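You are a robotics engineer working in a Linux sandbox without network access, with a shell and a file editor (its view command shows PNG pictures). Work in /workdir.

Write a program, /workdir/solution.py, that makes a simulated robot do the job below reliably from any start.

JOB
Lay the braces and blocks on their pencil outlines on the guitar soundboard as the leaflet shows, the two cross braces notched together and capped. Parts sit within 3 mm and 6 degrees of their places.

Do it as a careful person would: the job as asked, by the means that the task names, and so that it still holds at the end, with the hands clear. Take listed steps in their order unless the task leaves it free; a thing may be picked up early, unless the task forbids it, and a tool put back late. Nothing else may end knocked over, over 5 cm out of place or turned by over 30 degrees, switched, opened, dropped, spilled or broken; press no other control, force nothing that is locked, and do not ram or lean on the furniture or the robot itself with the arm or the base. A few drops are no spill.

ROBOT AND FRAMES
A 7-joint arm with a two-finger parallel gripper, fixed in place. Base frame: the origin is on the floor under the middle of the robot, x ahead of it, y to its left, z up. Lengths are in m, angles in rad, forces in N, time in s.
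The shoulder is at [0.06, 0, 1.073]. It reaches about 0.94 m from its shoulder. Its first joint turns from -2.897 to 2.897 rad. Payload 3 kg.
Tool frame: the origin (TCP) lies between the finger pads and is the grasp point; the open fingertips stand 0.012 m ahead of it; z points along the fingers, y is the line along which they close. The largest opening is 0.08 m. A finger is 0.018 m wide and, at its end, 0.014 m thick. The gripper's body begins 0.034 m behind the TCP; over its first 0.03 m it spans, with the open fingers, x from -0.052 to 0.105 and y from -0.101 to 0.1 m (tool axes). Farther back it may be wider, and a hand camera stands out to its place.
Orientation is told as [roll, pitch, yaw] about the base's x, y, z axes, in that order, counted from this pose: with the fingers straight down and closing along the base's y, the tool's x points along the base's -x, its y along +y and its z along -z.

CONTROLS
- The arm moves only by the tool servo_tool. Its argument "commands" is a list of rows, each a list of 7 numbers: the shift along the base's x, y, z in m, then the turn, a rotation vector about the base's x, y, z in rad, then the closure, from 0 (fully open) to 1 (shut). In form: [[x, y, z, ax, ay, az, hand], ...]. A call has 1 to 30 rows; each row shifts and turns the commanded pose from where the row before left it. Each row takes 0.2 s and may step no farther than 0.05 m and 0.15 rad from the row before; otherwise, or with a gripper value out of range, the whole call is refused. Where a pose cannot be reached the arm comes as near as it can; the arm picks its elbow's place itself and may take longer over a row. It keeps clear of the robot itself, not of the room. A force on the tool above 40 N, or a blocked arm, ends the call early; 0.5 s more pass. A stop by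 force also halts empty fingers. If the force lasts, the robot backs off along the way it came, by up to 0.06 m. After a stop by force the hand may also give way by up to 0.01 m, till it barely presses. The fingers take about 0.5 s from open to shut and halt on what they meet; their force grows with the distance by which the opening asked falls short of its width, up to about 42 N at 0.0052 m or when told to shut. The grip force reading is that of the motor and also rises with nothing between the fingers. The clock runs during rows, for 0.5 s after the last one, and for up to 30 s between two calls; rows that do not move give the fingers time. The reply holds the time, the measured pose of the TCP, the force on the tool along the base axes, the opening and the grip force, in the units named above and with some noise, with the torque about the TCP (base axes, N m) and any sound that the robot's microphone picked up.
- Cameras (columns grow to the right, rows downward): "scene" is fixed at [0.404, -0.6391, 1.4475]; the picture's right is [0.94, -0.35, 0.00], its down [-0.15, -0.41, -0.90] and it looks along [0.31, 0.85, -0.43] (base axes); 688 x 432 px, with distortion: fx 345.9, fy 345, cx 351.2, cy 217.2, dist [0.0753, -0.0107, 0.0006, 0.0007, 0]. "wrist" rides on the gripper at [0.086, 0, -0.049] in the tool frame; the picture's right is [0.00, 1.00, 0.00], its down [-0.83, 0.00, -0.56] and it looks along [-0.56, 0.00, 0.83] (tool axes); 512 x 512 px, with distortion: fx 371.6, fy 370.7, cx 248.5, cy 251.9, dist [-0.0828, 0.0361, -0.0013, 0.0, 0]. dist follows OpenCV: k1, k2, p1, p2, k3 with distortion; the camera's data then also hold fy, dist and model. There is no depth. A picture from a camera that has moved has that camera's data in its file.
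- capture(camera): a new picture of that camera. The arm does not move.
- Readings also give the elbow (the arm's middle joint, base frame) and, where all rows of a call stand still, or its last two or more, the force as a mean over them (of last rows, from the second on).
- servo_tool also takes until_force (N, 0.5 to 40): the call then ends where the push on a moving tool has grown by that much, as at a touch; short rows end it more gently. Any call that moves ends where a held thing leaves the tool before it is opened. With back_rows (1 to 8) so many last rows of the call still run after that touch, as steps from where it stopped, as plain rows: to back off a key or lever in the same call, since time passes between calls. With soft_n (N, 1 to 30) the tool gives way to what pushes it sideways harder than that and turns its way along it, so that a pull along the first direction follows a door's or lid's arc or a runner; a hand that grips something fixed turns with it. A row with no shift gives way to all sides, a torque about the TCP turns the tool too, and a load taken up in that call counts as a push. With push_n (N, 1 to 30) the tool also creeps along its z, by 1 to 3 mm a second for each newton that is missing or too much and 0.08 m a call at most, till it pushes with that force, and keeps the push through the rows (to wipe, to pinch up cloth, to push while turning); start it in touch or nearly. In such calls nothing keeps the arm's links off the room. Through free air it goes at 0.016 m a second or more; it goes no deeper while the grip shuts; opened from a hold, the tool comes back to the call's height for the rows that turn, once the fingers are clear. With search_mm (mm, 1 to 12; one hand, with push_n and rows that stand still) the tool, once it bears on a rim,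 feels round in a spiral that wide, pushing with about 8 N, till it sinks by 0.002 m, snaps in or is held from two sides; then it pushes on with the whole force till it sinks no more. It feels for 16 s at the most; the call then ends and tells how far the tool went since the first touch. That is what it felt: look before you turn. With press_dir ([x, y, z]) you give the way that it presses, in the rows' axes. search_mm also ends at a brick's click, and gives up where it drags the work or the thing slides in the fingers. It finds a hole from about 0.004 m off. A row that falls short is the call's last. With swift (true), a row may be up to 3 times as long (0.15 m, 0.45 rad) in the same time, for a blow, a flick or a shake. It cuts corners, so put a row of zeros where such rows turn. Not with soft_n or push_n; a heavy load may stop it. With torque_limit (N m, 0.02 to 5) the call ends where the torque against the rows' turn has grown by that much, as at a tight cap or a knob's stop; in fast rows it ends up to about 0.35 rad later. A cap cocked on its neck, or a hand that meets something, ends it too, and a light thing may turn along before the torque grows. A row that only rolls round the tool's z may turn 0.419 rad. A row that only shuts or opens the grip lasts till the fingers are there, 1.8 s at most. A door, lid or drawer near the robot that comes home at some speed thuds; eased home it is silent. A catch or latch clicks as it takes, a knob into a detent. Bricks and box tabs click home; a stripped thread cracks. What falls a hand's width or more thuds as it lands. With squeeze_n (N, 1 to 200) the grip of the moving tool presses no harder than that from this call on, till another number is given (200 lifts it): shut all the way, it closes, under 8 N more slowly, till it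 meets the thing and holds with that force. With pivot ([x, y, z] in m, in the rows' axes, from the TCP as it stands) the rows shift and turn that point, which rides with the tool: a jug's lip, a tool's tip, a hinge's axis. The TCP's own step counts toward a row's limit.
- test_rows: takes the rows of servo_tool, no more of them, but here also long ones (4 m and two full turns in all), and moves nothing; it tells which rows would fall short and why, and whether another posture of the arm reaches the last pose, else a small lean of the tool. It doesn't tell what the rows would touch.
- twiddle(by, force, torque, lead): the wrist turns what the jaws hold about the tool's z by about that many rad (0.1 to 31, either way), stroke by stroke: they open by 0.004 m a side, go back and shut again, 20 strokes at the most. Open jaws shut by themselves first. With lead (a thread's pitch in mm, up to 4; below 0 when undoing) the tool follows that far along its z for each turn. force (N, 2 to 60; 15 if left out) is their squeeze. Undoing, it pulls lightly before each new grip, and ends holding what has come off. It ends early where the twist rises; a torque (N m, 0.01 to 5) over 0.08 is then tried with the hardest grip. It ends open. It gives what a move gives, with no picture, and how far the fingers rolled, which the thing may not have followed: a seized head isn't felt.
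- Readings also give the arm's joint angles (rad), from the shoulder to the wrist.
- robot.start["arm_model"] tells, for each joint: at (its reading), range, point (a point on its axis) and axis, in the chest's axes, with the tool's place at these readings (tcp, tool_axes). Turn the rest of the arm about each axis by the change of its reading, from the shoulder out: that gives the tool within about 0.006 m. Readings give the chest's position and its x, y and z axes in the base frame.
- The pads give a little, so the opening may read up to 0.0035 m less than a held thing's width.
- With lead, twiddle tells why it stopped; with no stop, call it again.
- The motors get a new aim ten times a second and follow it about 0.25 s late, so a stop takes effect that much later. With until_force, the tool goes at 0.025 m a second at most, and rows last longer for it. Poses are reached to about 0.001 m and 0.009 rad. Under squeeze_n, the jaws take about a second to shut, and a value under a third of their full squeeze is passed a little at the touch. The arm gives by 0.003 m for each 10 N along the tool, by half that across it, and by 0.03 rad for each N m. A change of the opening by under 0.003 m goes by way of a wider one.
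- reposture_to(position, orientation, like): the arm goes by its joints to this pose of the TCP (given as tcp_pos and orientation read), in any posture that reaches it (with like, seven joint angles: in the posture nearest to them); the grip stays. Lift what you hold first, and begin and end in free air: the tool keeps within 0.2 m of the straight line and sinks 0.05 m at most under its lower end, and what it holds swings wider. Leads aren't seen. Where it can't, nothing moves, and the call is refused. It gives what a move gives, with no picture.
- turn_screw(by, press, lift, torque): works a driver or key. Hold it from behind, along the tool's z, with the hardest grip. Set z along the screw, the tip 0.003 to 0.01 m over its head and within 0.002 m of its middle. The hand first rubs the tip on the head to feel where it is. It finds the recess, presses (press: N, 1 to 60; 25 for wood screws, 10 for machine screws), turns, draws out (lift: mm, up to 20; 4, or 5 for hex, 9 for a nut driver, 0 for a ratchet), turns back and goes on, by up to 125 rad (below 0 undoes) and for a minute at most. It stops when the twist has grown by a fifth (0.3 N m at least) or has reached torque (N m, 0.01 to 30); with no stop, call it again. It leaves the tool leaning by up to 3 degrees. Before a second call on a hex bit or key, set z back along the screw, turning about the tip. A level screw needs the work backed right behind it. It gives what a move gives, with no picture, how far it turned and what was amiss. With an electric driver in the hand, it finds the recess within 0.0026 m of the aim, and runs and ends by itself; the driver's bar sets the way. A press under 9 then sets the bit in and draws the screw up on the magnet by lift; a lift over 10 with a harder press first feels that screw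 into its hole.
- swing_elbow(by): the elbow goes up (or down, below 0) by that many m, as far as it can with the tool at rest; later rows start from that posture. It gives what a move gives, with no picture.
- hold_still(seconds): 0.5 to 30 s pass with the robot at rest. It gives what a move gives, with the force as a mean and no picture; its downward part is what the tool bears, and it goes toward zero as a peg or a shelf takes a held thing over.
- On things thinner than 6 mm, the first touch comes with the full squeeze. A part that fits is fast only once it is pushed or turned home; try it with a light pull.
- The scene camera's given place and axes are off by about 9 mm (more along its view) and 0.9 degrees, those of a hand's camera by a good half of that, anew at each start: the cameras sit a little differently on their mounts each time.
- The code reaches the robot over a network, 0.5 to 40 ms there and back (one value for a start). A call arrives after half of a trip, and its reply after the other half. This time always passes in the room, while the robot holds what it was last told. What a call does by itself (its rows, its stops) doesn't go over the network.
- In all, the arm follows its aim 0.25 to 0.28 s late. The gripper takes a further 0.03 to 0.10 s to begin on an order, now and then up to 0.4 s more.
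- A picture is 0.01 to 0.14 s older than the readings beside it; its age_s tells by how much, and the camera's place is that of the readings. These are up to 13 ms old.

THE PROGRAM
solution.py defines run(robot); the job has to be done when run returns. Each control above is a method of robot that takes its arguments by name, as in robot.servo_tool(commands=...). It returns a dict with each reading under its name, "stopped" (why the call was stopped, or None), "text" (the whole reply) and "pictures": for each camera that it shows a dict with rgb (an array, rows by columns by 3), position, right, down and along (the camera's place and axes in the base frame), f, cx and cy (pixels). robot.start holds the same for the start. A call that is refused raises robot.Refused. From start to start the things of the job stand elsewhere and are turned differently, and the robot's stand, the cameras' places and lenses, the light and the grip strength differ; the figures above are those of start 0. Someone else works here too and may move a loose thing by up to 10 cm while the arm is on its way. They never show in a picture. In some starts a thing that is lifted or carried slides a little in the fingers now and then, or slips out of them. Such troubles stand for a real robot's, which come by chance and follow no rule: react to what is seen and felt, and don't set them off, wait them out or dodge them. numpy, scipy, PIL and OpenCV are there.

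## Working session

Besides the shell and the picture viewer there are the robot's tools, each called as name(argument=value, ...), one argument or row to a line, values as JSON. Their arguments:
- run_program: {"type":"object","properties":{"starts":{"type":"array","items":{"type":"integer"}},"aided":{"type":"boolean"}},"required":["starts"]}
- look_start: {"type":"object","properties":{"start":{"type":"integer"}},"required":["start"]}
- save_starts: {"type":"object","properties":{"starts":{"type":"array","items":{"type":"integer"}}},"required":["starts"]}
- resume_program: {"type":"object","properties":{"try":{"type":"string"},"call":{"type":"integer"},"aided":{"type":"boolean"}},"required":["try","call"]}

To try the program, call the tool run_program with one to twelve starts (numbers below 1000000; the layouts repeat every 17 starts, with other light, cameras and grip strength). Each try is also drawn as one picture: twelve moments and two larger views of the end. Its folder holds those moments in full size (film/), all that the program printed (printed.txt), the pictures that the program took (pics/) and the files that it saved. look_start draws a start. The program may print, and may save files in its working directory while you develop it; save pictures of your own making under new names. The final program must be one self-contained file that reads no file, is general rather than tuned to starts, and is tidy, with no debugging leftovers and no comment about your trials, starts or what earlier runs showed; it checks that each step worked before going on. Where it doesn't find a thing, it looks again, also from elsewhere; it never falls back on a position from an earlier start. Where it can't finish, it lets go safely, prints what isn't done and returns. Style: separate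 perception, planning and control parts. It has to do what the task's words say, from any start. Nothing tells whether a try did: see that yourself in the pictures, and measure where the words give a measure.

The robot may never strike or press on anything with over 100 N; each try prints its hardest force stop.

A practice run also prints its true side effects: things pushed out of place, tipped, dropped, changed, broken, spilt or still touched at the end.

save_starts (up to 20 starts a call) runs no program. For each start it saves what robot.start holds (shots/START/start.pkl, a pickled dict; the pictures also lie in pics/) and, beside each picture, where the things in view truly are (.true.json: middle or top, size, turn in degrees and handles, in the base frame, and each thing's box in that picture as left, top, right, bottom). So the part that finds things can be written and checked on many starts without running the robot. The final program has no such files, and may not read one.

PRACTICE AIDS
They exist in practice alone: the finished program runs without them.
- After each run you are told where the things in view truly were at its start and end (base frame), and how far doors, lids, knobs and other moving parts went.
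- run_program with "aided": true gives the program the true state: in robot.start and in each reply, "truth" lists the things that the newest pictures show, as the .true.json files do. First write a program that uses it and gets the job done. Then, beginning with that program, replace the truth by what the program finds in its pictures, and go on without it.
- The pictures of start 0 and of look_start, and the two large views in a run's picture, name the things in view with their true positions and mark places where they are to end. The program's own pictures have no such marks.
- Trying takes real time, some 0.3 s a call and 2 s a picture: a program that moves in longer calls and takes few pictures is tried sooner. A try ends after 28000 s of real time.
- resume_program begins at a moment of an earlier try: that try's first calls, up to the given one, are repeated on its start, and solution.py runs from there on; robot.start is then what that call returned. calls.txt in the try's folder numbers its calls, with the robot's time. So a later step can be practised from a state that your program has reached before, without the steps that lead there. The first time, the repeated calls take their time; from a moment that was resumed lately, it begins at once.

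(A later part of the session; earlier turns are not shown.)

View /workdir/v/end028b.png

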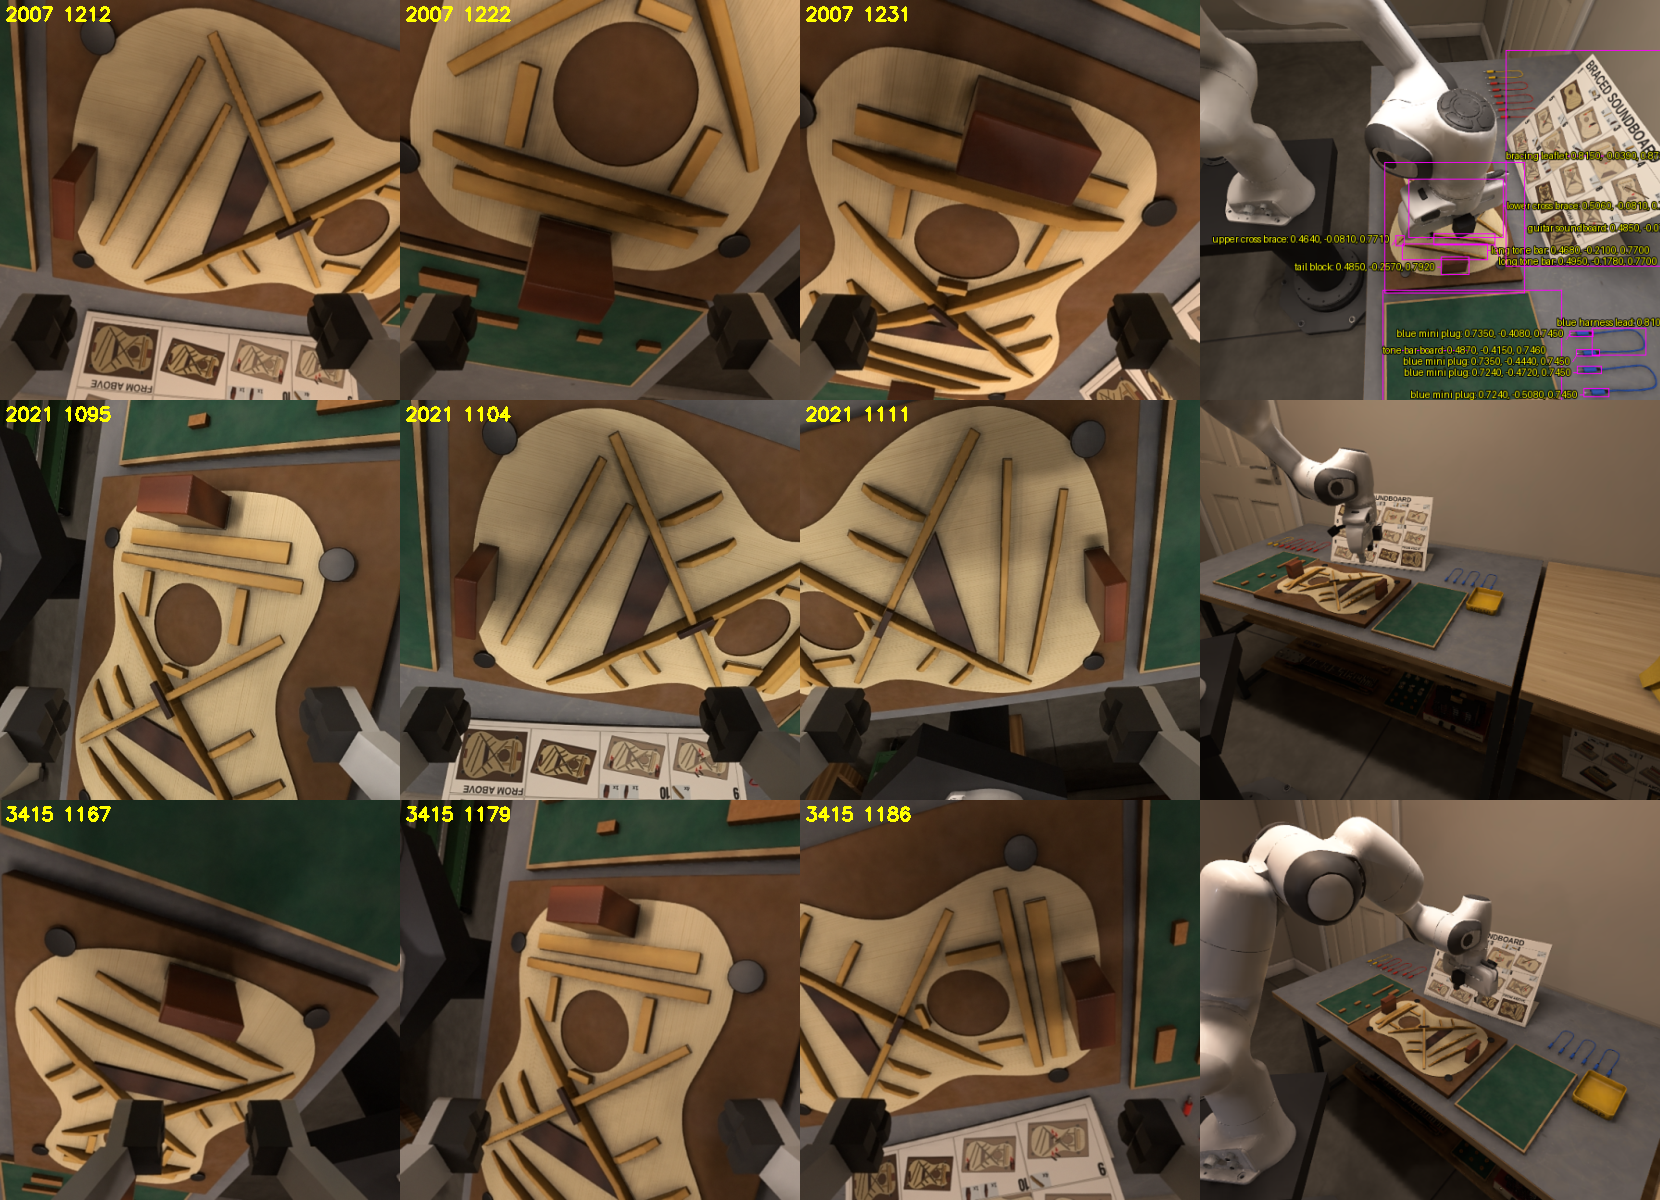

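```bash
cd /workdir && sed -n 1640,2286p solution.py
```

```text
    axes = part.pose[:3, :3]
    across = axes[:, np.abs(tool[:3, 1] @ axes).argmax()]
    across = across * np.sign(across @ tool[:3, 1])
    pivot = tool[:3, 3] + across * ((part.middle - tool[:3, 3]) @ across)
    return shift(*tool[:3, 3]) @ turn(*np.cross(across, tool[:3, 1])) @ shift(*-pivot) @ part.pose


def lies_at(part, goal, within):
    """Whether the part's middle is this near to the goal's, and it is hardly turned against it."""
    gap = part.middle - apply(goal, part.shape.middle)
    turned = min(np.linalg.norm(rotation_vector(inverse(goal) @ part.pose @ twin)) for twin in part.shape.twins)
    return (np.hypot(*gap[:2]) < within and abs(gap[2]) < 2 * MM
            and turned < min(0.03 * within / MM, 3 * within / part.shape.size[0]))


# ======================================================================================
# Control: the arm and the hand
# ======================================================================================

class Arm:
    """Moves the tool through poses, and keeps the last readings.

    Rows are steps of the commanded pose, which the robot doesn't tell; aim is an estimate
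    of it, drawn toward the measured pose after each call.
    """

    def __init__(self, robot):
        self.robot, self.kinematics = robot, Kinematics(robot.start)
        self.reading = robot.start
        self.aim = self.pose
        self.closure = max(0.0, 1 - self.opening / FULL_OPENING)
        self.held_width = None

    @property
    def pose(self):
        axes = Rotation.from_euler("xyz", self.reading["orientation"]).as_matrix()
        return frame(self.reading["tcp_pos"], axes) @ FINGERS_DOWN

    @property
    def opening(self):
        return self.reading["width"]

    def error(self, goal):
        """The shift and the turn that are left to the goal."""
        return goal[:3, 3] - self.pose[:3, 3], rotation_vector(goal @ inverse(self.pose))

    def send(self, path, **options):
        """One call along a path that begins at the aim; tells why it was stopped, if it was."""
        rows = [[*(b - a)[:3, 3], *rotation_vector(b @ inverse(a)), self.closure] for a, b in zip(path, path[1:])]
        try:
            self.reading = self.robot.servo_tool(commands=np.array(rows).tolist(), **options)
        except self.robot.Refused as refusal:
            raise Trouble(f"a move was refused: {refusal}") from refusal
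        stopped, (gap, spin) = self.reading["stopped"], self.error(path[-1])
        travel = np.abs(path[-1] - path[0]).max()
        if stopped or np.linalg.norm(gap) > 4 * MM or np.linalg.norm(spin) > 0.03:
            share = 1
        else:
            share = 0 if travel == 0 else 0.35 if travel < 0.03 else 0.1
        self.aim = frame(path[-1][:3, 3] - share * gap, (turn(*-share * spin) @ path[-1])[:3, :3])
        if self.held_width and ("left the tool" in (stopped or "") or self.opening < 0.4 * self.held_width):
            self.held_width = None
            raise Dropped("the part slipped out of the fingers")
        return stopped

    def follow(self, poses, step=0.045, **options):
        """Go through the poses on straight lines; tells why it was stopped, if it was."""
        for _ in range(12):
            path, reached = [self.aim], 0
            for pose in poses:
                path += between(path[-1], pose, step)
                reached += len(path) <= 31
            stopped = self.send(path[:31], **options)
            poses = poses[reached:]
            if stopped or not poses:
                return stopped
        raise FellShort("the arm makes no headway")

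    def go(self, poses, step=0.045):
        """Move through free air."""
        for last_try in (False, True):
            stopped = self.follow(poses, step)
            if stopped:
                raise Trouble(f"the arm was stopped: {stopped}")
            gap, spin = self.error(poses[-1])
            if np.linalg.norm(gap) < 0.008 and np.linalg.norm(spin) < 0.06:
                return
            if last_try or np.linalg.norm(gap) > 0.04:
                self.kinematics.missed += poses[-1:] * (not self.tangled)
                raise FellShort("the arm fell short")
            poses = poses[-1:]

    def rise(self, height, step=0.006):
        self.follow([shift(z=height) @ self.aim], step)

    def travel(self, route, step=0.045):
        """Go along a route leg by leg, keeping the elbow up."""
        for goal in route:
            legs = between(self.aim, goal, 0.35, 1.3)
            for pose in legs if np.abs(goal - self.aim).max() > 0.003 else []:
                self.go([pose], step)
                _, shoulder, swing, elbow = self.reading["joint angles"][:4]
                if abs(swing) > 0.7 and abs(np.sin(swing) * shoulder) > 0.1 and elbow < 2.9:
                    self.try_to(self.robot.swing_elbow, by=0.3)

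    def try_to(self, control, **arguments):
        """Call a control that changes the arm's posture; tells whether it was taken."""
        try:
            self.reading = control(**arguments)
        except self.robot.Refused:
            return False
        self.aim = self.pose
        return True

    @property
    def tangled(self):
        """Whether the joints have drifted far from the plain posture."""
        return abs(self.reading["joint angles"][2]) > 1.5

    def untangle(self, bearing):
        """Go up into free air, and into the plain posture over the bench at this bearing."""
        home = tool_pose(apply(turn(z=bearing), (0.42, 0, -0.07)) + SHOULDER, bearing + 0.5)
        self.rise(LIFT)
        self.follow([stood_off(shift(z=max(0, 0.95 - self.pose[2, 3])) @ self.aim)], 0.03)
        self.follow([frame(home[:3, 3], (turn(z=bearing - azimuth(self.aim[:3, 3])) @ self.aim)[:3, :3])], 0.03)
        if not self.try_to(self.robot.reposture_to, position=home[:3, 3].tolist(), orientation=[0, 0, bearing + 0.5],
                           like=self.kinematics.posture(home).tolist()):
            self.follow([home], 0.03)

    def settle(self, goal, within, tries=5):
        """The joints stick a little, so nudge the tool till it rests near enough."""
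        for _ in range(tries):
            self.go([goal])
            gap, spin = self.error(goal)
            if np.abs(gap).max() < within and np.abs(spin).max() < 0.008:
                return

    def feel(self, goal, force, step=0.001):
        """Creep toward the goal till something bears on the tool; tells whether something did."""
        return self.follow([goal], step, until_force=force) is not None

    def open_to(self, opening):
        self.closure, self.held_width = float(np.clip(1 - opening / FULL_OPENING, 0, 1)), None
        self.send([self.aim] * 3)

    def shut(self, squeeze):
        self.closure = 1.0
        self.send([self.aim] * 5, squeeze_n=squeeze)
        for _ in range(3):
            before = self.opening
            if not self.send([self.aim] * 2) and before - self.opening < 0.7 * MM:
                break
        self.held_width = self.opening

    def move_to(self, goal, room, points, step=0.045):
        """Travel to the goal over all that is in the room; points are what moves with the tool."""
        for last_try in (False, True):
            if last_try or self.tangled:
                self.untangle(azimuth(room.bench.board[:3, 3]))
            route = plan_route(self.kinematics, room, self.aim, goal, points)
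            try:
                if route is None:
                    raise FellShort("there is no way for the arm")
                return self.travel(route, step)
            except FellShort:
                if last_try:
                    raise

    def hand_points(self):
        return np.vstack([HAND_BODY, finger_points(0, round(self.opening, 2) + 0.005)])

    def picture(self):
        self.send([self.aim] * 2)
        return View(self.robot.capture(camera="wrist")["pictures"]["wrist"], self.pose, self.opening)


# ======================================================================================
# Control: taking the camera round
# ======================================================================================

CRISP_ENOUGH = 0.3


class Scout:
    """Looks with the hand camera, and keeps what is known of the bench and the parts."""

    def __init__(self, arm):
        self.arm, self.parts, self.doubted, self.mirages = arm, [], [], []
        self.calibration = self.board = self.bench = None

    def others(self, part):
        return [other for other in self.parts if other is not part]

    def room(self, without=None):
        return Room(self.bench, self.others(without))

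    def find_board(self):
        """Find the soundboard in the scene camera's picture, then measure it from all sides."""
        arm = self.arm
        scene = View(arm.robot.start["pictures"]["scene"])
        for aside in (0.9, -0.9, None):
            try:
                self.measure_board(find_soundboard(scene, shift(SHOULDER[0], 0, USUAL_HEIGHT), 0.85)[1])
                return
            except Trouble:
                if aside is None:
                    raise
            arm.travel([shift(z=0.1) @ arm.aim, tool_pose(SHOULDER + apply(turn(z=aside), (0.4, 0, 0.1)), aside)])
            scene = View(arm.robot.capture(camera="scene")["pictures"]["scene"])

    def measure_board(self, board):
        arm, bearing = self.arm, azimuth(board[:3, 3])
        arm.travel([shift(z=max(0, 1.08 - arm.pose[2, 3])) @ arm.pose, aimed_at(board[:3, 3], 0.38, bearing, 0.45)])
        views = [arm.picture()]
        score, board = find_soundboard(views[0], board, 0.12)
        if score < 0.4:
            raise Trouble("the soundboard isn't in view")
        for distance, heading, pitch in [(0.26, -1.5, 0), (0.22, -0.6, 0.45), (0.22, 0.3, 0), (0.26, 1.5, 0),
                                         (0.30, 2.9, 0.1), (0.24, 1.2, 0.5)]:
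            arm.travel([aimed_at(board[:3, 3], distance, bearing + heading, pitch)])
            views.append(arm.picture())
        self.calibration = Calibration(views, board)
        self.board = self.calibration.board
        self.bench = Bench(self.board)

    def picture(self):
        view = self.calibration.correct(self.arm.picture())
        self.bench.mark_relief(view)
        return view

    def look(self, eye, target):
        """The view from about there, in a list; the list is empty if the arm can't get there."""
        arm, room = self.arm, self.room()
        tool = plan_view(arm.kinematics, room, arm.aim, eye, target, arm.hand_points())
        try:
            if tool is not None:
                arm.move_to(tool, room, arm.hand_points())
                return [self.picture()]
        except Trouble as trouble:
            print(f"Leaving out a view: {trouble}.")
        return []

    def look_round(self, axes, distance, bearings):
        """Views of a level frame's origin from these sides."""
        return [view for bearing in bearings for view in
                self.look(apply(axes @ turn(z=bearing), distance * np.array([0.57, 0, 0.82])), axes[:3, 3])]

    def survey(self, keep=(), height=0.34):
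        """Go over the whole bench, and find everything anew but the parts to keep."""
        self.arm.open_to(FULL_OPENING)
        views = []
        for row, x in enumerate((0.13, -0.02, -0.17)):
            for y in np.linspace(-0.55, 0.55, round(2.04 / height))[::1 - 2 * (row % 2)]:
                views += self.look(apply(self.board, (x, 0.93 * y, height)), apply(self.board, (1.15 * x + 0.03, y, 0)))
        risers, self.bench = self.bench.risers, Bench(self.board, views)
        for view in views:
            self.bench.mark_relief(view)
        for riser in risers:
            self.bench.add_riser(riser)
        self.parts, self.doubted, self.mirages = list(keep), [], []
        self.search(views)

    def search(self, views, around=(0, 0, 0), reach=np.inf):
        """Enter the missing parts that these views show, this near to a point."""
        def within(points):
            return np.linalg.norm((apply(self.board, points) - around)[:, :2], axis=1).min() < reach

        wanted = [shape for shape, _ in PLACES]
        for part in self.parts:
            if part.shape in wanted:
                wanted.remove(part.shape)
        found = find_parts(views, self.bench, wanted, self.parts + self.mirages, within)
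        for part in found:
            self.parts.append(set_level(part, self.bench, 4 * MM) or part)
            self.bench.note_riser_under(self.parts[-1])
        return found

    def search_near(self, point):
        self.arm.open_to(FULL_OPENING)
        axes = shift(*point[:2], self.board[2, 3]) @ turn(z=azimuth(point))
        return self.search(self.look_round(axes, 0.3, (-2.5, -1.3, 0, 1.3, 2.5)), point, 0.17)

    def examine(self, part):
        """Measure a part from three sides; if it is gone, look for it round about.

        What the wide views show again and the close ones don't bear out is a mirage.
        """
        distance = max(0.16, 0.85 * part.shape.size[0]) + part.shape.size[2]
        for _ in range(3):
            views = self.look_round(part.level, distance, (1.9, 0.3, -1.25))
            found = identify(part, views, self.others(part) + self.bench.risers, self.bench)
            if found.fit < CRISP_ENOUGH:
                break
            off_centre = np.linalg.norm(found.middle - part.middle) > 0.015
            part.shape, part.pose, part.sure = found.shape, found.pose, not off_centre
            if part.sure:
                return self.bench.note_riser_under(part)
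        self.parts.remove(part)
        if any(overlap(part, other) for other in self.doubted):
            self.mirages.append(part)
        self.doubted.append(part)
        self.search_near(part.middle)
        raise Trouble(f"the {part.shape.name} isn't where it was seen")

    def still_there(self, part):
        """Whether a picture from where the arm is shows the part where it was measured."""
        views, others = [self.picture()], self.others(part) + self.bench.risers
        check = fit_part(part, views, others, RESTING * 0.1, (10, 6, 4))
        return check.fit > 0.3 and part.shape.distance(slid_into_place(check, views, others).pose, part.pose) < 4 * MM

    def review(self, parts):
        """Those of the parts on the soundboard that views all round it don't show as they were."""
        self.arm.open_to(FULL_OPENING)
        views = [view for y, bearings in ((0.1, (0.2, 1.6, 2.9)), (-0.1, (3.4, -1.6, -0.2)))
                 for view in self.look_round(self.board @ shift(y=y), 0.27, bearings)]
        changed = []
        for part in parts:
            others = self.others(part)
            rough = fit_part(part, views, others, RESTING, (6, 4))
            check = fit_part(rough, views, others, RESTING, (3, 2, 1.5), sharp=True)
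            if crispness(check, views, others) < CRISP_ENOUGH or not lies_at(check, part.pose, MM):
                changed.append(part)
        return changed


# ======================================================================================
# Control: handling the parts
# ======================================================================================

SQUEEZE = 20
HOVER = 0.028


class NotchSearch:
    """The odds for where the notches meet, as shifts along the two braces, after each tap."""

    SHIFTS = np.arange(-0.008, 0.0081, 0.0001)

    def __init__(self):
        prior = (1 + np.square(self.SHIFTS / (0.9 * MM))) ** -1.5
        self.odds, self.half_in = np.outer(prior, prior), False

    def best(self):
        chances = ndimage.gaussian_filter(self.odds, 2.5)
        return self.SHIFTS[list(np.unravel_index(chances.argmax(), chances.shape))]

    def missed(self, shifts, half_in):
        """One notch alone lets the brace in halfway; from then on the lower brace follows that way."""
        first, second = 0.9 * np.exp(-np.square((self.SHIFTS - np.array(shifts)[:, None]) / (0.35 * MM)))
        first = first[:, None]
        if not half_in:
            self.odds *= (1 - first) * (1 - second)
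        elif self.half_in:
            self.odds *= 1 - first * second - 0.1 * np.maximum(first, second)
        else:
            self.odds *= first * (1 - second) + second * (1 - first) + 0.003
        self.half_in = half_in


class Handler:
    """Picks parts up and lays them down."""

    def __init__(self, arm, scout):
        self.arm, self.scout = arm, scout

    def carry(self, move):
        """Make the move; a part that can't be laid at its goal goes back to where it was."""
        part = move.part
        try:
            held = self.take(move)
        except Trouble:
            part.setbacks.append((Move, move.pick))
            raise
        try:
            try:
                self.bring(move, held)
            except Trouble:
                self.put_back(move, held)
                raise
        except Dropped:
            spot = self.arm.pose[:3, 3]
            self.scout.parts.remove(part)
            self.arm.rise(0.05)
            self.scout.search_near(spot)
            raise

    def approach(self, part, pick, opening):
        """Bring the open fingers down on both sides of the part."""
        arm = self.arm
        arm.move_to(overlooking(pick), self.scout.room(), arm.hand_points())
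        arm.open_to(opening)
        if not self.scout.still_there(part):
            raise Trouble(f"the {part.shape.name} has been moved")
        if not np.allclose(overlooking(pick)[:2], pick[:2]):
            arm.go([shift(z=LIFT) @ pick], 0.005)
        depth = part.corners[:, 2].max() - apply(pick, finger_points(opening, opening))[:, 2].min()
        above = shift(z=min(0.006 + depth, arm.pose[2, 3] - pick[2, 3])) @ pick
        if not (touched := arm.feel(above, 5, 0.005)):
            arm.settle(above, 0.8 * MM)
            touched = arm.feel(pick, 3, 0.002) or arm.error(pick)[0][2] < -MM and arm.feel(pick, 3, 0.002)
        if touched and arm.error(pick)[0][2] < -2 * MM:
            arm.rise(LIFT)
            raise Trouble(f"the fingers met something over the {part.shape.name}")

    def take(self, move):
        """Grip the part; gives its pose in the tool's frame."""
        arm, part = self.arm, move.part
        self.approach(part, move.pick, move.opening)
        arm.shut(SQUEEZE)
        widest = np.hypot(*part.shape.size[1:]) if move.askew else move.width
        if not move.width - 3.5 * MM < arm.opening < widest + 0.55 * MM:
            self.let_go(move.opening)
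            raise Trouble(f"the fingers didn't shut on the {part.shape.name}")
        return inverse(move.hold) if move.askew else inverse(arm.pose) @ centred(part, arm.pose)

    def bring(self, move, held):
        arm, part, room = self.arm, move.part, self.scout.room(without=move.part)
        place = move.goal @ inverse(held)
        lower = next((other for other in self.scout.parts if part.shape is UPPER and other.shape is LOWER
                      and np.linalg.norm(lap(other.pose) - lap(move.goal)) < SLIDE_REACH), None)
        if lies_at(part, move.goal, SLIDE_REACH):
            self.slide(place)
        elif lower:
            over = shift(*(lap(lower.pose) - lap(move.goal))[:2]) @ place
            self.lift_to(shift(z=HOVER) @ over, room, held, part)
            self.mate(over, np.array([move.goal[:3, 0], lower.pose[:3, 0]]))
            self.slide(place)
        else:
            aside = roomy_side(room, move)
            self.lift_to(shift(z=HOVER) @ aside @ place, room, held, part)
            self.set_down(place, aside)
        part.pose = shift(z=move.goal[2, 3] - (arm.pose @ held)[2, 3]) @ arm.pose @ held
        part.pose = (set_level(part, self.scout.bench, 0.012) or part).pose
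        if lower:
            lower.pose = shift(*(lap(part.pose) - lap(lower.pose))[:2]) @ lower.pose
        spare = next((s for s in (0.012, 0.008) if room.admits(place, move.width, move.width + s + 0.002)
                      and not room.crowds(place, move.width, move.width + s)), RELEASE_GAP)
        self.let_go(max(move.width, arm.opening) + spare)

    def put_back(self, move, held):
        """Set the held part down where it was taken, or failing that, right under the hand."""
        arm, part = self.arm, move.part
        place = part.pose @ inverse(held)
        try:
            self.lift_to(shift(z=HOVER) @ place, self.scout.room(without=part), held, part)
        except Trouble:
            place = shift(z=self.scout.board[2, 3] + BENCH_Z - (arm.pose @ held)[2, 3]) @ arm.pose
        arm.feel(shift(z=-0.006) @ place, 2.5, 0.002)
        part.pose = arm.pose @ held
        self.let_go(move.opening)

    def lift_to(self, goal, room, held, part):
        arm = self.arm
        arm.rise(LIFT, 0.005)
        arm.move_to(goal, room, np.vstack([arm.hand_points(), apply(held, part.shape.skin(0.003))]), 0.03)

    def set_down(self, place, aside):
        arm = self.arm
        touched = arm.feel(shift(z=0.005) @ aside @ place, 3, 0.002)
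        for _ in range(4):
            height = arm.pose[2, 3] - place[2, 3] + 0.003 if touched else 0.005
            arm.settle(shift(z=height) @ place, 0.6 * MM)
            touched = arm.feel(shift(z=-0.006) @ place, 2.5)
            if np.abs(arm.error(place)[0][:2]).max() < 0.8 * MM:
                break

    def slide(self, place):
        """Shift the held part to its place while it barely clears the soundboard."""
        arm = self.arm
        for _ in range(4):
            gap, spin = arm.error(place)
            if np.abs(gap[:2]).max() < 0.5 * MM and abs(spin[2]) < 0.01:
                break
            arm.settle(shift(z=1.5 * MM - gap[2]) @ place, 0.4 * MM)
            arm.feel(shift(z=-0.003) @ place, 2.5)

    def mate(self, place, directions):
        """Tap the upper cross brace on the lower one till both notches take."""
        arm, search, height = self.arm, NotchSearch(), HOVER - 0.006
        for _ in range(40):
            target = shift(*search.best() @ directions) @ place
            arm.settle(shift(z=height) @ target, 0.4 * MM, tries=4)
            arm.feel(shift(z=-0.003) @ target, 3)
            gap = -arm.error(place)[0]
            if gap[2] < 3.5 * MM:
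                return
            search.missed(np.linalg.solve(directions[:, :2].T, gap[:2]), half_in=gap[2] < 12 * MM)
            height = gap[2] + 0.002
        raise Trouble("the notches don't meet")

    def drag(self, drag):
        arm = self.arm
        drag.part.setbacks.append((Drag, drag.start))
        self.approach(drag.part, shift(z=0.003) @ drag.start, drag.opening)
        if arm.feel(shift(z=-0.003) @ drag.start, 2.5):
            arm.follow([shift(*(drag.end - drag.start)[:3, 3]) @ arm.aim], 0.002, push_n=4)
            drag.part.pose = drag.goal
        arm.rise(LIFT)
        arm.open_to(FULL_OPENING)

    def let_go(self, opening):
        self.arm.open_to(min(opening, FULL_OPENING))
        self.arm.rise(LIFT)


# ======================================================================================
# The job
# ======================================================================================

TRIES = 24                  # steps that are spent on one place before it is given up
CLOSE, CLOSE_ENOUGH = 1.3 * MM, 2.0 * MM


class Job:
    def __init__(self, robot):
        self.arm = Arm(robot)
        self.scout = Scout(self.arm)
        self.handler = Handler(self.arm, self.scout)
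        self.laid, self.stuck = {}, []
        self.tries, self.layings = [0] * len(PLACES), [0] * len(PLACES)
        self.moves = self.surveys = self.urgent = 0

    def work(self):
        """Lay all parts, then look them over and put them right till nothing more needs moving."""
        self.scout.find_board()
        self.scout.survey()
        self.fill_places()
        self.tries = [min(tries, TRIES // 2) for tries in self.tries]
        for _ in range(5):
            moves = self.moves
            self.review()
            self.fill_places()
            if self.moves == moves:
                return

    def fill_places(self):
        while (number := self.next_place()) is not None:
            self.tries[number] += 1
            known, dropped = len(self.scout.parts), False
            try:
                self.step(number)
            except (Trouble, Dropped) as trouble:
                print(f"Trying again: {trouble}.")
                dropped = isinstance(trouble, Dropped)
            self.laid = {n: part for n, part in self.laid.items() if part in self.scout.parts}
            if dropped or self.tries[number] % 5 == 0 and number not in self.laid:
                self.review()
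            if dropped and len(self.scout.parts) < known:
                self.survey_again()

    def review(self):
        """Look the laid parts over, measure those that may have changed, and reopen the places that they have left."""
        changed = self.scout.review(list(self.laid.values())) if self.laid else []
        for number in sorted(n for n, part in self.laid.items() if part in changed):
            part = self.laid.pop(number)
            self.tries[number] = min(self.tries[number], TRIES - 2)
            try:
                self.scout.examine(part)
                if lies_at(part, self.goal(number), CLOSE_ENOUGH):
                    self.laid[number] = part
            except Trouble as trouble:
                print(f"Looking again: {trouble}.")

    def goal(self, number):
        return self.scout.board @ PLACES[number][1]

    def survey_again(self):
        """Find the loose parts anew, from other places than the last time."""
        self.surveys += 1
        self.scout.survey(self.laid.values(), 0.26 if self.surveys % 2 else 0.31)

    def next_place(self):
        """The first open place in the leaflet's order, or the one for which a laid part has been taken up again."""
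        for number in (self.urgent, *range(len(PLACES))):
            if (number not in self.laid and self.tries[number] < TRIES
                    and (PLACES[number][0] not in ON_THE_LAP or number - 1 in self.laid)):
                return number
        return None

    def step(self, number):
        """Measure the part for this place, and move it on unless it lies there."""
        part, goal = self.choose(number), self.goal(number)
        self.scout.examine(part)
        if part.shape is not PLACES[number][0]:
            return
        if lies_at(part, goal, CLOSE if self.layings[number] < 2 else CLOSE_ENOUGH):
            self.laid[number], self.layings[number], self.urgent = part, 2, 0
            return
        move = self.plan(number, part)
        if move.part in self.laid.values():
            self.laid, self.urgent = {n: p for n, p in self.laid.items() if p is not move.part}, number
        self.moves += 1
        if isinstance(move, Drag):
            self.handler.drag(move)
            self.review()
        else:
            self.handler.carry(move)
        self.layings[number] += lies_at(part, goal, SLIDE_REACH)

    def plan(self, number, part):
        """The next move for this place, with all that it touches freshly measured.

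        Parts that come earlier in the leaflet are moved only where nothing else helps.
        """
        scout, measured = self.scout, [part]
        earlier = [p for n, p in self.laid.items() if n < number]
        cross = [p for p in earlier if p.shape in (LOWER, *ON_THE_LAP)]
        while True:
            moves = (plan_move(self.arm.kinematics, scout.bench, scout.parts, fixed, part, self.goal(number))
                     for fixed in (earlier, cross))
            if (move := next(filter(None, moves), None)) is None:
                self.tries[number] += 5
                self.stuck.append(replace(part))
                self.survey_again()
                raise Trouble(f"there is no way to hold the {part.shape.name}")
            unmeasured = [p for p in (move.part, move.support) if p and p not in measured]
            if not unmeasured:
                return move
            scout.examine(unmeasured[0])
            measured.append(unmeasured[0])

    def choose(self, number):
        """The nearest loose part that is, or may be, of the place's shape; the bench is searched if none is known."""
        shape = PLACES[number][0]
        kin = next((group for group in (*LOOKALIKES, NOTCHES) if shape in group), ())
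        for searched in (False, True):
            parts = [p for p in self.scout.parts if p not in self.laid.values()
                     and (p.shape is shape or p.shape in kin and not p.sure)
                     and not any(lies_at(p, self.goal(n), SLIDE_REACH)
                                 for n, (other, _) in enumerate(PLACES) if n != number and other is p.shape)]
            if parts:
                return min(parts, key=lambda p: (p.shape is not shape, any(overlap(p, other) for other in self.stuck),
                                                 np.linalg.norm(p.middle - self.goal(number)[:3, 3])))
            if not searched:
                self.survey_again()
        self.tries[number] += 5
        raise Trouble(f"no {shape.name} is in sight")


def run(robot):
    job = Job(robot)
    try:
        job.work()
    except Trouble as trouble:
        print(f"Stopped: {trouble}.")
    undone = [shape.name for number, (shape, _) in enumerate(PLACES) if number not in job.laid]
    print("Not laid: " + ", ".join(undone) if undone else "All parts lie on their outlines.")
```

```bash
cd /workdir && cat dev/build.sh dev/t_rec.py dev/t_end.py dev/edit.py; ls src dev
```

```text
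#!/bin/bash
cd /workdir; cat src/*.py "$@" > solution.py; python3 -m py_compile solution.py
import pickle,time,resource
np.set_printoptions(suppress=True,linewidth=190,precision=2)
LOG=[];TAG=['cal'];TRUTH=[[]];JOB=[None];VERB=[]
def say(*a):
    VERB.append(' '.join(map(str,a)))
def _picture(self):
    self.send([self.aim]*2)
    r=self.robot.capture(camera='wrist'); p=dict(r['pictures']['wrist'])
    TRUTH[0]=r.get('truth') or []
    LOG.append(dict(tag=TAG[0],pic=None,tool=self.pose,opening=self.opening,truth=r.get('truth'),joints=self.reading['joint angles'],aim=self.aim))
    with open('pics.pkl','ab') as f: pickle.dump(p,f)
    return View(p,self.pose,self.opening)
Arm.picture=_picture
def _wrap(cls,name,before=None,after=None):
    f=getattr(cls,name)
    def g(self,*a,**k):
        if before: before(self,*a,**k)
        r=f(self,*a,**k)
        if after: after(self,r,*a,**k)
        return r
    setattr(cls,name,g)
def _true(pt):
    if not TRUTH[0]: return None
    return min(TRUTH[0],key=lambda t:np.linalg.norm(np.array(t.get('centre',(9,9,9)))-pt))
def _tag(n): TAG[0]=n
def _loc(p,board):
    loc=inverse(board)@p.pose
    return '%s %s yaw %.1f tilt %.1f'%(p.shape.name,(apply(inverse(board),p.middle)*1e3).round(1),np.degrees(np.arctan2(loc[1,0],loc[0,0])),np.degrees(np.arccos(np.clip(loc[2,2],-1,1))))
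STATES=[]
def _state(s): STATES.append((len(LOG),[(p.shape.name,p.pose,p.sure) for p in s.parts],[(r.shape.size,r.pose) for r in s.bench.risers]))
_wrap(Scout,'survey',lambda s,*a:_tag('survey%d'%len(LOG) if s.parts else 'survey'),lambda s,r,*a:(say('survey',len(s.parts),'parts'),_state(s)))
_wrap(Scout,'search_near',lambda s,*a:_tag('near%d'%len(LOG)),lambda s,r,*a:say('search_near',[_loc(p,s.board) for p in r]))
_wrap(Scout,'review',lambda s,*a:(_tag('review%d'%len(LOG)),_state(s)),lambda s,r,*a:say('review changed',[p.shape.name for p in r]))
_identify=identify
FIT=[0]
def identify(*a):
    r=_identify(*a); FIT[0]=r.fit
    if r.fit<CRISP_ENOUGH: say('  poor fit %.2f'%r.fit,'pic',len(LOG))
    return r
def _ex(s,r,p):
    t=_true(p.middle)
    say('  examined',_loc(p,s.board),'fit %.2f'%FIT[0],'err',t and ((p.middle-t['centre'])*1e3).round(1),t and t['tilt'],'t',s.arm.reading['t'],'pic',len(LOG))
_wrap(Scout,'examine',lambda s,p:(_tag('close%d'%len(LOG)),_state(s)),_ex)
def _take(s,g):
    _tag('take%d'%len(LOG)); _state(s.scout)
    say('  take',g.part.shape.name,(g.hold[:3,3]*1e3).round(1),'lean %.0f/%.0f'%tuple(np.degrees(np.arccos(np.clip(-(p@g.hold)[2,2],-1,1))) for p in (g.part.pose,g.goal)),'open %.3f cost %.1f'%(g.opening,g.cost),'to',(apply(inverse(s.scout.board),g.goal[:3,3])*1e3).round(0))
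HELD=[None]
def _inhand(s,what):
    if s.arm.robot.start.get('truth') and INHAND:
        s.arm.picture(); t=_true(apply(s.arm.pose,HELD[0])); t and say('    in hand',what,t['name'],((apply(inverse(s.arm.pose),t['centre'])-HELD[0])*1e3).round(1),'tilt',t['tilt'],'w %.1f'%(s.arm.opening*1e3))
INHAND=False
def _held(s,r,g):
    HELD[0]=apply(r,g.part.shape.middle); say('  held w %.1f f %.1f'%(s.arm.opening*1e3,s.arm.reading['grip_force']),(r[:3,3]*1e3).round(1))
_wrap(Handler,'take',_take,_held)
_wrap(Handler,'set_down',lambda s,*a:_inhand(s,'hover'))
_wrap(Handler,'mate',lambda s,*a:_inhand(s,'hover'))
_wrap(Arm,'feel',None,lambda s,r,g,*a:say('   feel',r,(-s.error(g)[0]*1e3).round(2),np.degrees(-s.error(g)[1]).round(2),s.reading['wrist_force']))
_wrap(Arm,'send',None,lambda s,r,*a,**k:r and ('until_force' not in k or 'left' in r) and say('   STOP',r,s.reading['t'],s.reading['wrist_force']))
_wrap(Job,'step',lambda s,n:say('PLACE',n,PLACES[n][0].name))
_print=print
def print(*a): say('!!',*a,'[t %s]'%JOB[0].arm.reading['t']); 'again' in a[0] or 'Leaving' in a[0] or _print(*a)
_wrap(Job,'__init__',None,lambda s,r,*a:JOB.__setitem__(0,s))
def dump():
    job=JOB[0]
    open('log.txt','w').write('\n'.join(VERB)+'\n')
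    pickle.dump(dict(log=LOG,board=job.scout.board,truth=job.arm.robot.start.get('truth'),states=STATES,parts=[(p.shape.name,p.pose) for p in job.scout.parts]),open('rec.pkl','wb'))
    _print('tries',job.tries,'pics',len(LOG),'MB',resource.getrusage(resource.RUSAGE_SELF).ru_maxrss//1024,'cpu',round(time.process_time()))
_run=run
class Proxy:
    def __init__(s,robot): s._r=robot; s.n=0; s.seen=set()
    def __getattr__(s,name):
        f=getattr(s._r,name)
        if name in ('start','Refused') or not callable(f): return f
        def g(**k):
            s.n+=1
            r=f(**k)
            st=r.get('stopped'); F=np.linalg.norm(r.get('wrist_force',[0,0,0])); txt=r.get('text','')
            if (st and ('until_force' not in k or '40' in st or 'block' in st)) or F>12 or (name!='servo_tool' and name!='capture'):
                say('   CALL',s.n,name,'t',r.get('t'),'stopped:',st,'F',r.get('wrist_force'),'z',r.get('tcp_pos'))
            for w in ('thud','crack','click','sound'):
                if w in txt: say('   SOUND',s.n,[l for l in txt.split('\n') if w in l][:1]); break
            with open('replies.txt','a') as o: o.write('%d %s %s t %s st %s F %s p %s\n'%(s.n,name,{a:b for a,b in k.items() if a!='commands'},r.get('t'),st,r.get('wrist_force'),r.get('tcp_pos')))
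            return r
        return g
def run(robot):
    try: _run(Proxy(robot))
    finally: dump()
_wrap(Handler,'drag',lambda s,r:(_tag('drag%d'%len(LOG)),say('  DRAG',_loc(r.part,s.scout.board),'->',_loc(Part(r.part.shape,r.goal),s.scout.board))))
_run2=run
def run(robot):
    _run2(robot)
    raise SystemError('test build: deliberate end so that it never stands as the final program')
def sub(f,a,b,n=1):
    s=open(f).read(); assert s.count(a)>=1,(f,a); open(f,'w').write(s.replace(a,b) if n==0 else s.replace(a,b,n))
def between(f,a,z,new):
    s=open(f).read(); i=s.index(a); j=s.index(z,i) if z else len(s); open(f,'w').write(s[:i]+new+s[j:])
dev:
base0.py
brief.sh
build.sh
cache.py
cal4.pkl
case.py
cl.py
cls.py
col.py
col2.py
det.py
drawfit.py
drawfit2.py
edit.py
endcheck.py
ev.sh
final_027.py
fix.py
hand.py
idn.py
lf.py
lib.py
mem.py
mk.py
mont.py
near.py
opts.py
ortho.py
pg.py
pnp.py
pnp2.py
prof.py
ri.py
share.py
short.sh
snap.py
spot.py
surv.py
surv2.py
sv.py
sv2.py
t.py
t_all.py
t_collect.py
t_drop.py
t_end.py
t_near.py
t_only.py
t_rec.py
t_settle.py
t_tip.py
tr.py
trace.py
u.py
why.py
zoom.py

src:
00_head.py
10_drawing.py
20_camera.py
30_parts.py
40_bench.py
50_reach.py
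55_room.py
60_control.py
65_scout.py
67_hands.py
70_job.py
```

```bash
cd /workdir && cat > dev/t_stop.py <<'E'
import traceback
class Proxy:
    def __init__(s,robot): s._r=robot; s.n=0
    def __getattr__(s,name):
        f=getattr(s._r,name)
        if name in ('start','Refused') or not callable(f): return f
        def g(**k):
            s.n+=1
            r=f(**k)
            where='>'.join(x.name for x in traceback.extract_stack()[-8:-1])
            with open('replies.txt','a') as o: o.write('%d %s %s rows %d t %s | st %s | F %s p %s w %s | %s\n'%(s.n,name,{a:b for a,b in k.items() if a!='commands'},len(k.get('commands',[])),r.get('t'),r.get('stopped'),r.get('wrist_force'),r.get('tcp_pos'),r.get('width'),where))
            return r
        return g
_run=run
def run(robot):
    _run(Proxy(robot))
E
dev/build.sh dev/t_stop.py dev/t_end.py
```

```text
(no output)
```

run_program(
  starts=[2017],
  aided=true,
)

```text
start 2017: the program crashed; ended at 1457 s after 1142 calls; force stops 0; side effects: none; picture: runs/029_start2017/film.png
truly, at the start (base frame, m): rosewood bridge plate middle [0.277, 0.643, 0.762], turned -48.0 degrees; wide flat brace middle [0.235, 0.667, 0.762], turned 42.0 degrees; soundhole strip middle [0.137, 0.578, 0.763], turned 42.0 degrees; soundhole strip middle [0.086, 0.531, 0.763], turned 42.0 degrees; short soundhole block middle [0.044, 0.596, 0.756], turned 27.0 degrees; lower cross brace middle [0.142, 0.764, 0.758], turned -163.0 degrees; upper cross brace middle [0.15, 0.657, 0.759], turned 42.0 degrees; rosewood lap cap middle [0.177, 0.552, 0.762], turned 42.0 degrees; thick upper bar middle [0.794, 0.048, 0.755], turned 144.0 degrees; long tone bar middle [0.733, 0.175, 0.758], turned 45.0 degrees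; long tone bar middle [0.704, 0.204, 0.758], turned 45.0 degrees; neck block middle [0.716, -0.017, 0.768], turned 114.0 degrees; tail block middle [0.685, 0.338, 0.768], turned 135.0 degrees; finger brace middle [0.711, 0.288, 0.757], turned 45.0 degrees; finger brace middle [0.655, 0.232, 0.757], turned 45.0 degrees; finger brace middle [0.598, 0.175, 0.757], turned 45.0 degrees
truly, at the end (base frame, m): rosewood bridge plate middle [0.46, 0.367, 0.766], turned -45.0 degrees; wide flat brace middle [0.319, 0.508, 0.766], turned 45.0 degrees; soundhole strip middle [0.396, 0.506, 0.767], turned 135.0 degrees; soundhole strip middle [0.322, 0.432, 0.767], turned 135.0 degrees; short soundhole block middle [0.404, 0.423, 0.768], turned 45.0 degrees; lower cross brace middle [0.45, 0.407, 0.771], turned 2.0 degrees; upper cross brace middle [0.421, 0.377, 0.771], turned -93.0 degrees; rosewood lap cap middle [0.422, 0.405, 0.781], turned 3.0 degrees; thick upper bar middle [0.336, 0.493, 0.772], turned -135.0 degrees; long tone bar middle [0.515, 0.288, 0.77], turned 30.0 degrees; long tone bar middle [0.511, 0.331, 0.77], turned 33.0 degrees; neck block middle [0.299, 0.528, 0.792], turned 135.0 degrees; tail block middle [0.56, 0.266, 0.792], turned 135.0 degrees; finger brace middle [0.525, 0.443, 0.769], turned 93.0 degrees; finger brace middle [0.483, 0.439, 0.769], turned 93.0 degrees; finger brace middle [0.388, 0.345, 0.769], turned -3.0 degrees
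Trying again: the part slipped out of the fingers.
All parts lie on their outlines.
Traceback (most recent call last):
  File "solution.py", line 2306, in run
    raise SystemError('test build: deliberate end so that it never stands as the final program')
SystemError: test build: deliberate end so that it never stands as the final program
```

```bash
cd /workdir && dev/build.sh && cmp solution.py dev/final_027.py && echo restored; d=$(ls -d runs/029_start2017); cut -d'|' -f2 $d/replies.txt | sed -E 's/[0-9]+(\.[0-9]+)?/N/g' | sort | uniq -c; diff <(cut -d' ' -f1,4 $d/calls.txt) <(cut -d' ' -f1,4 runs/028_start2017/calls.txt) | head -5
```

```text
restored
   1102  st None 
     39  st stopped in row N: the force on the tool changed by as much as was asked; the commanded pose now lies on the row's line, as far along as the tool got 
      1  st stopped in row N: the held thing left the tool; the commanded pose is now the measured one 
38,39c38,39
< 38 capture
< 39 servo_tool
---
> 38 servo_tool
```

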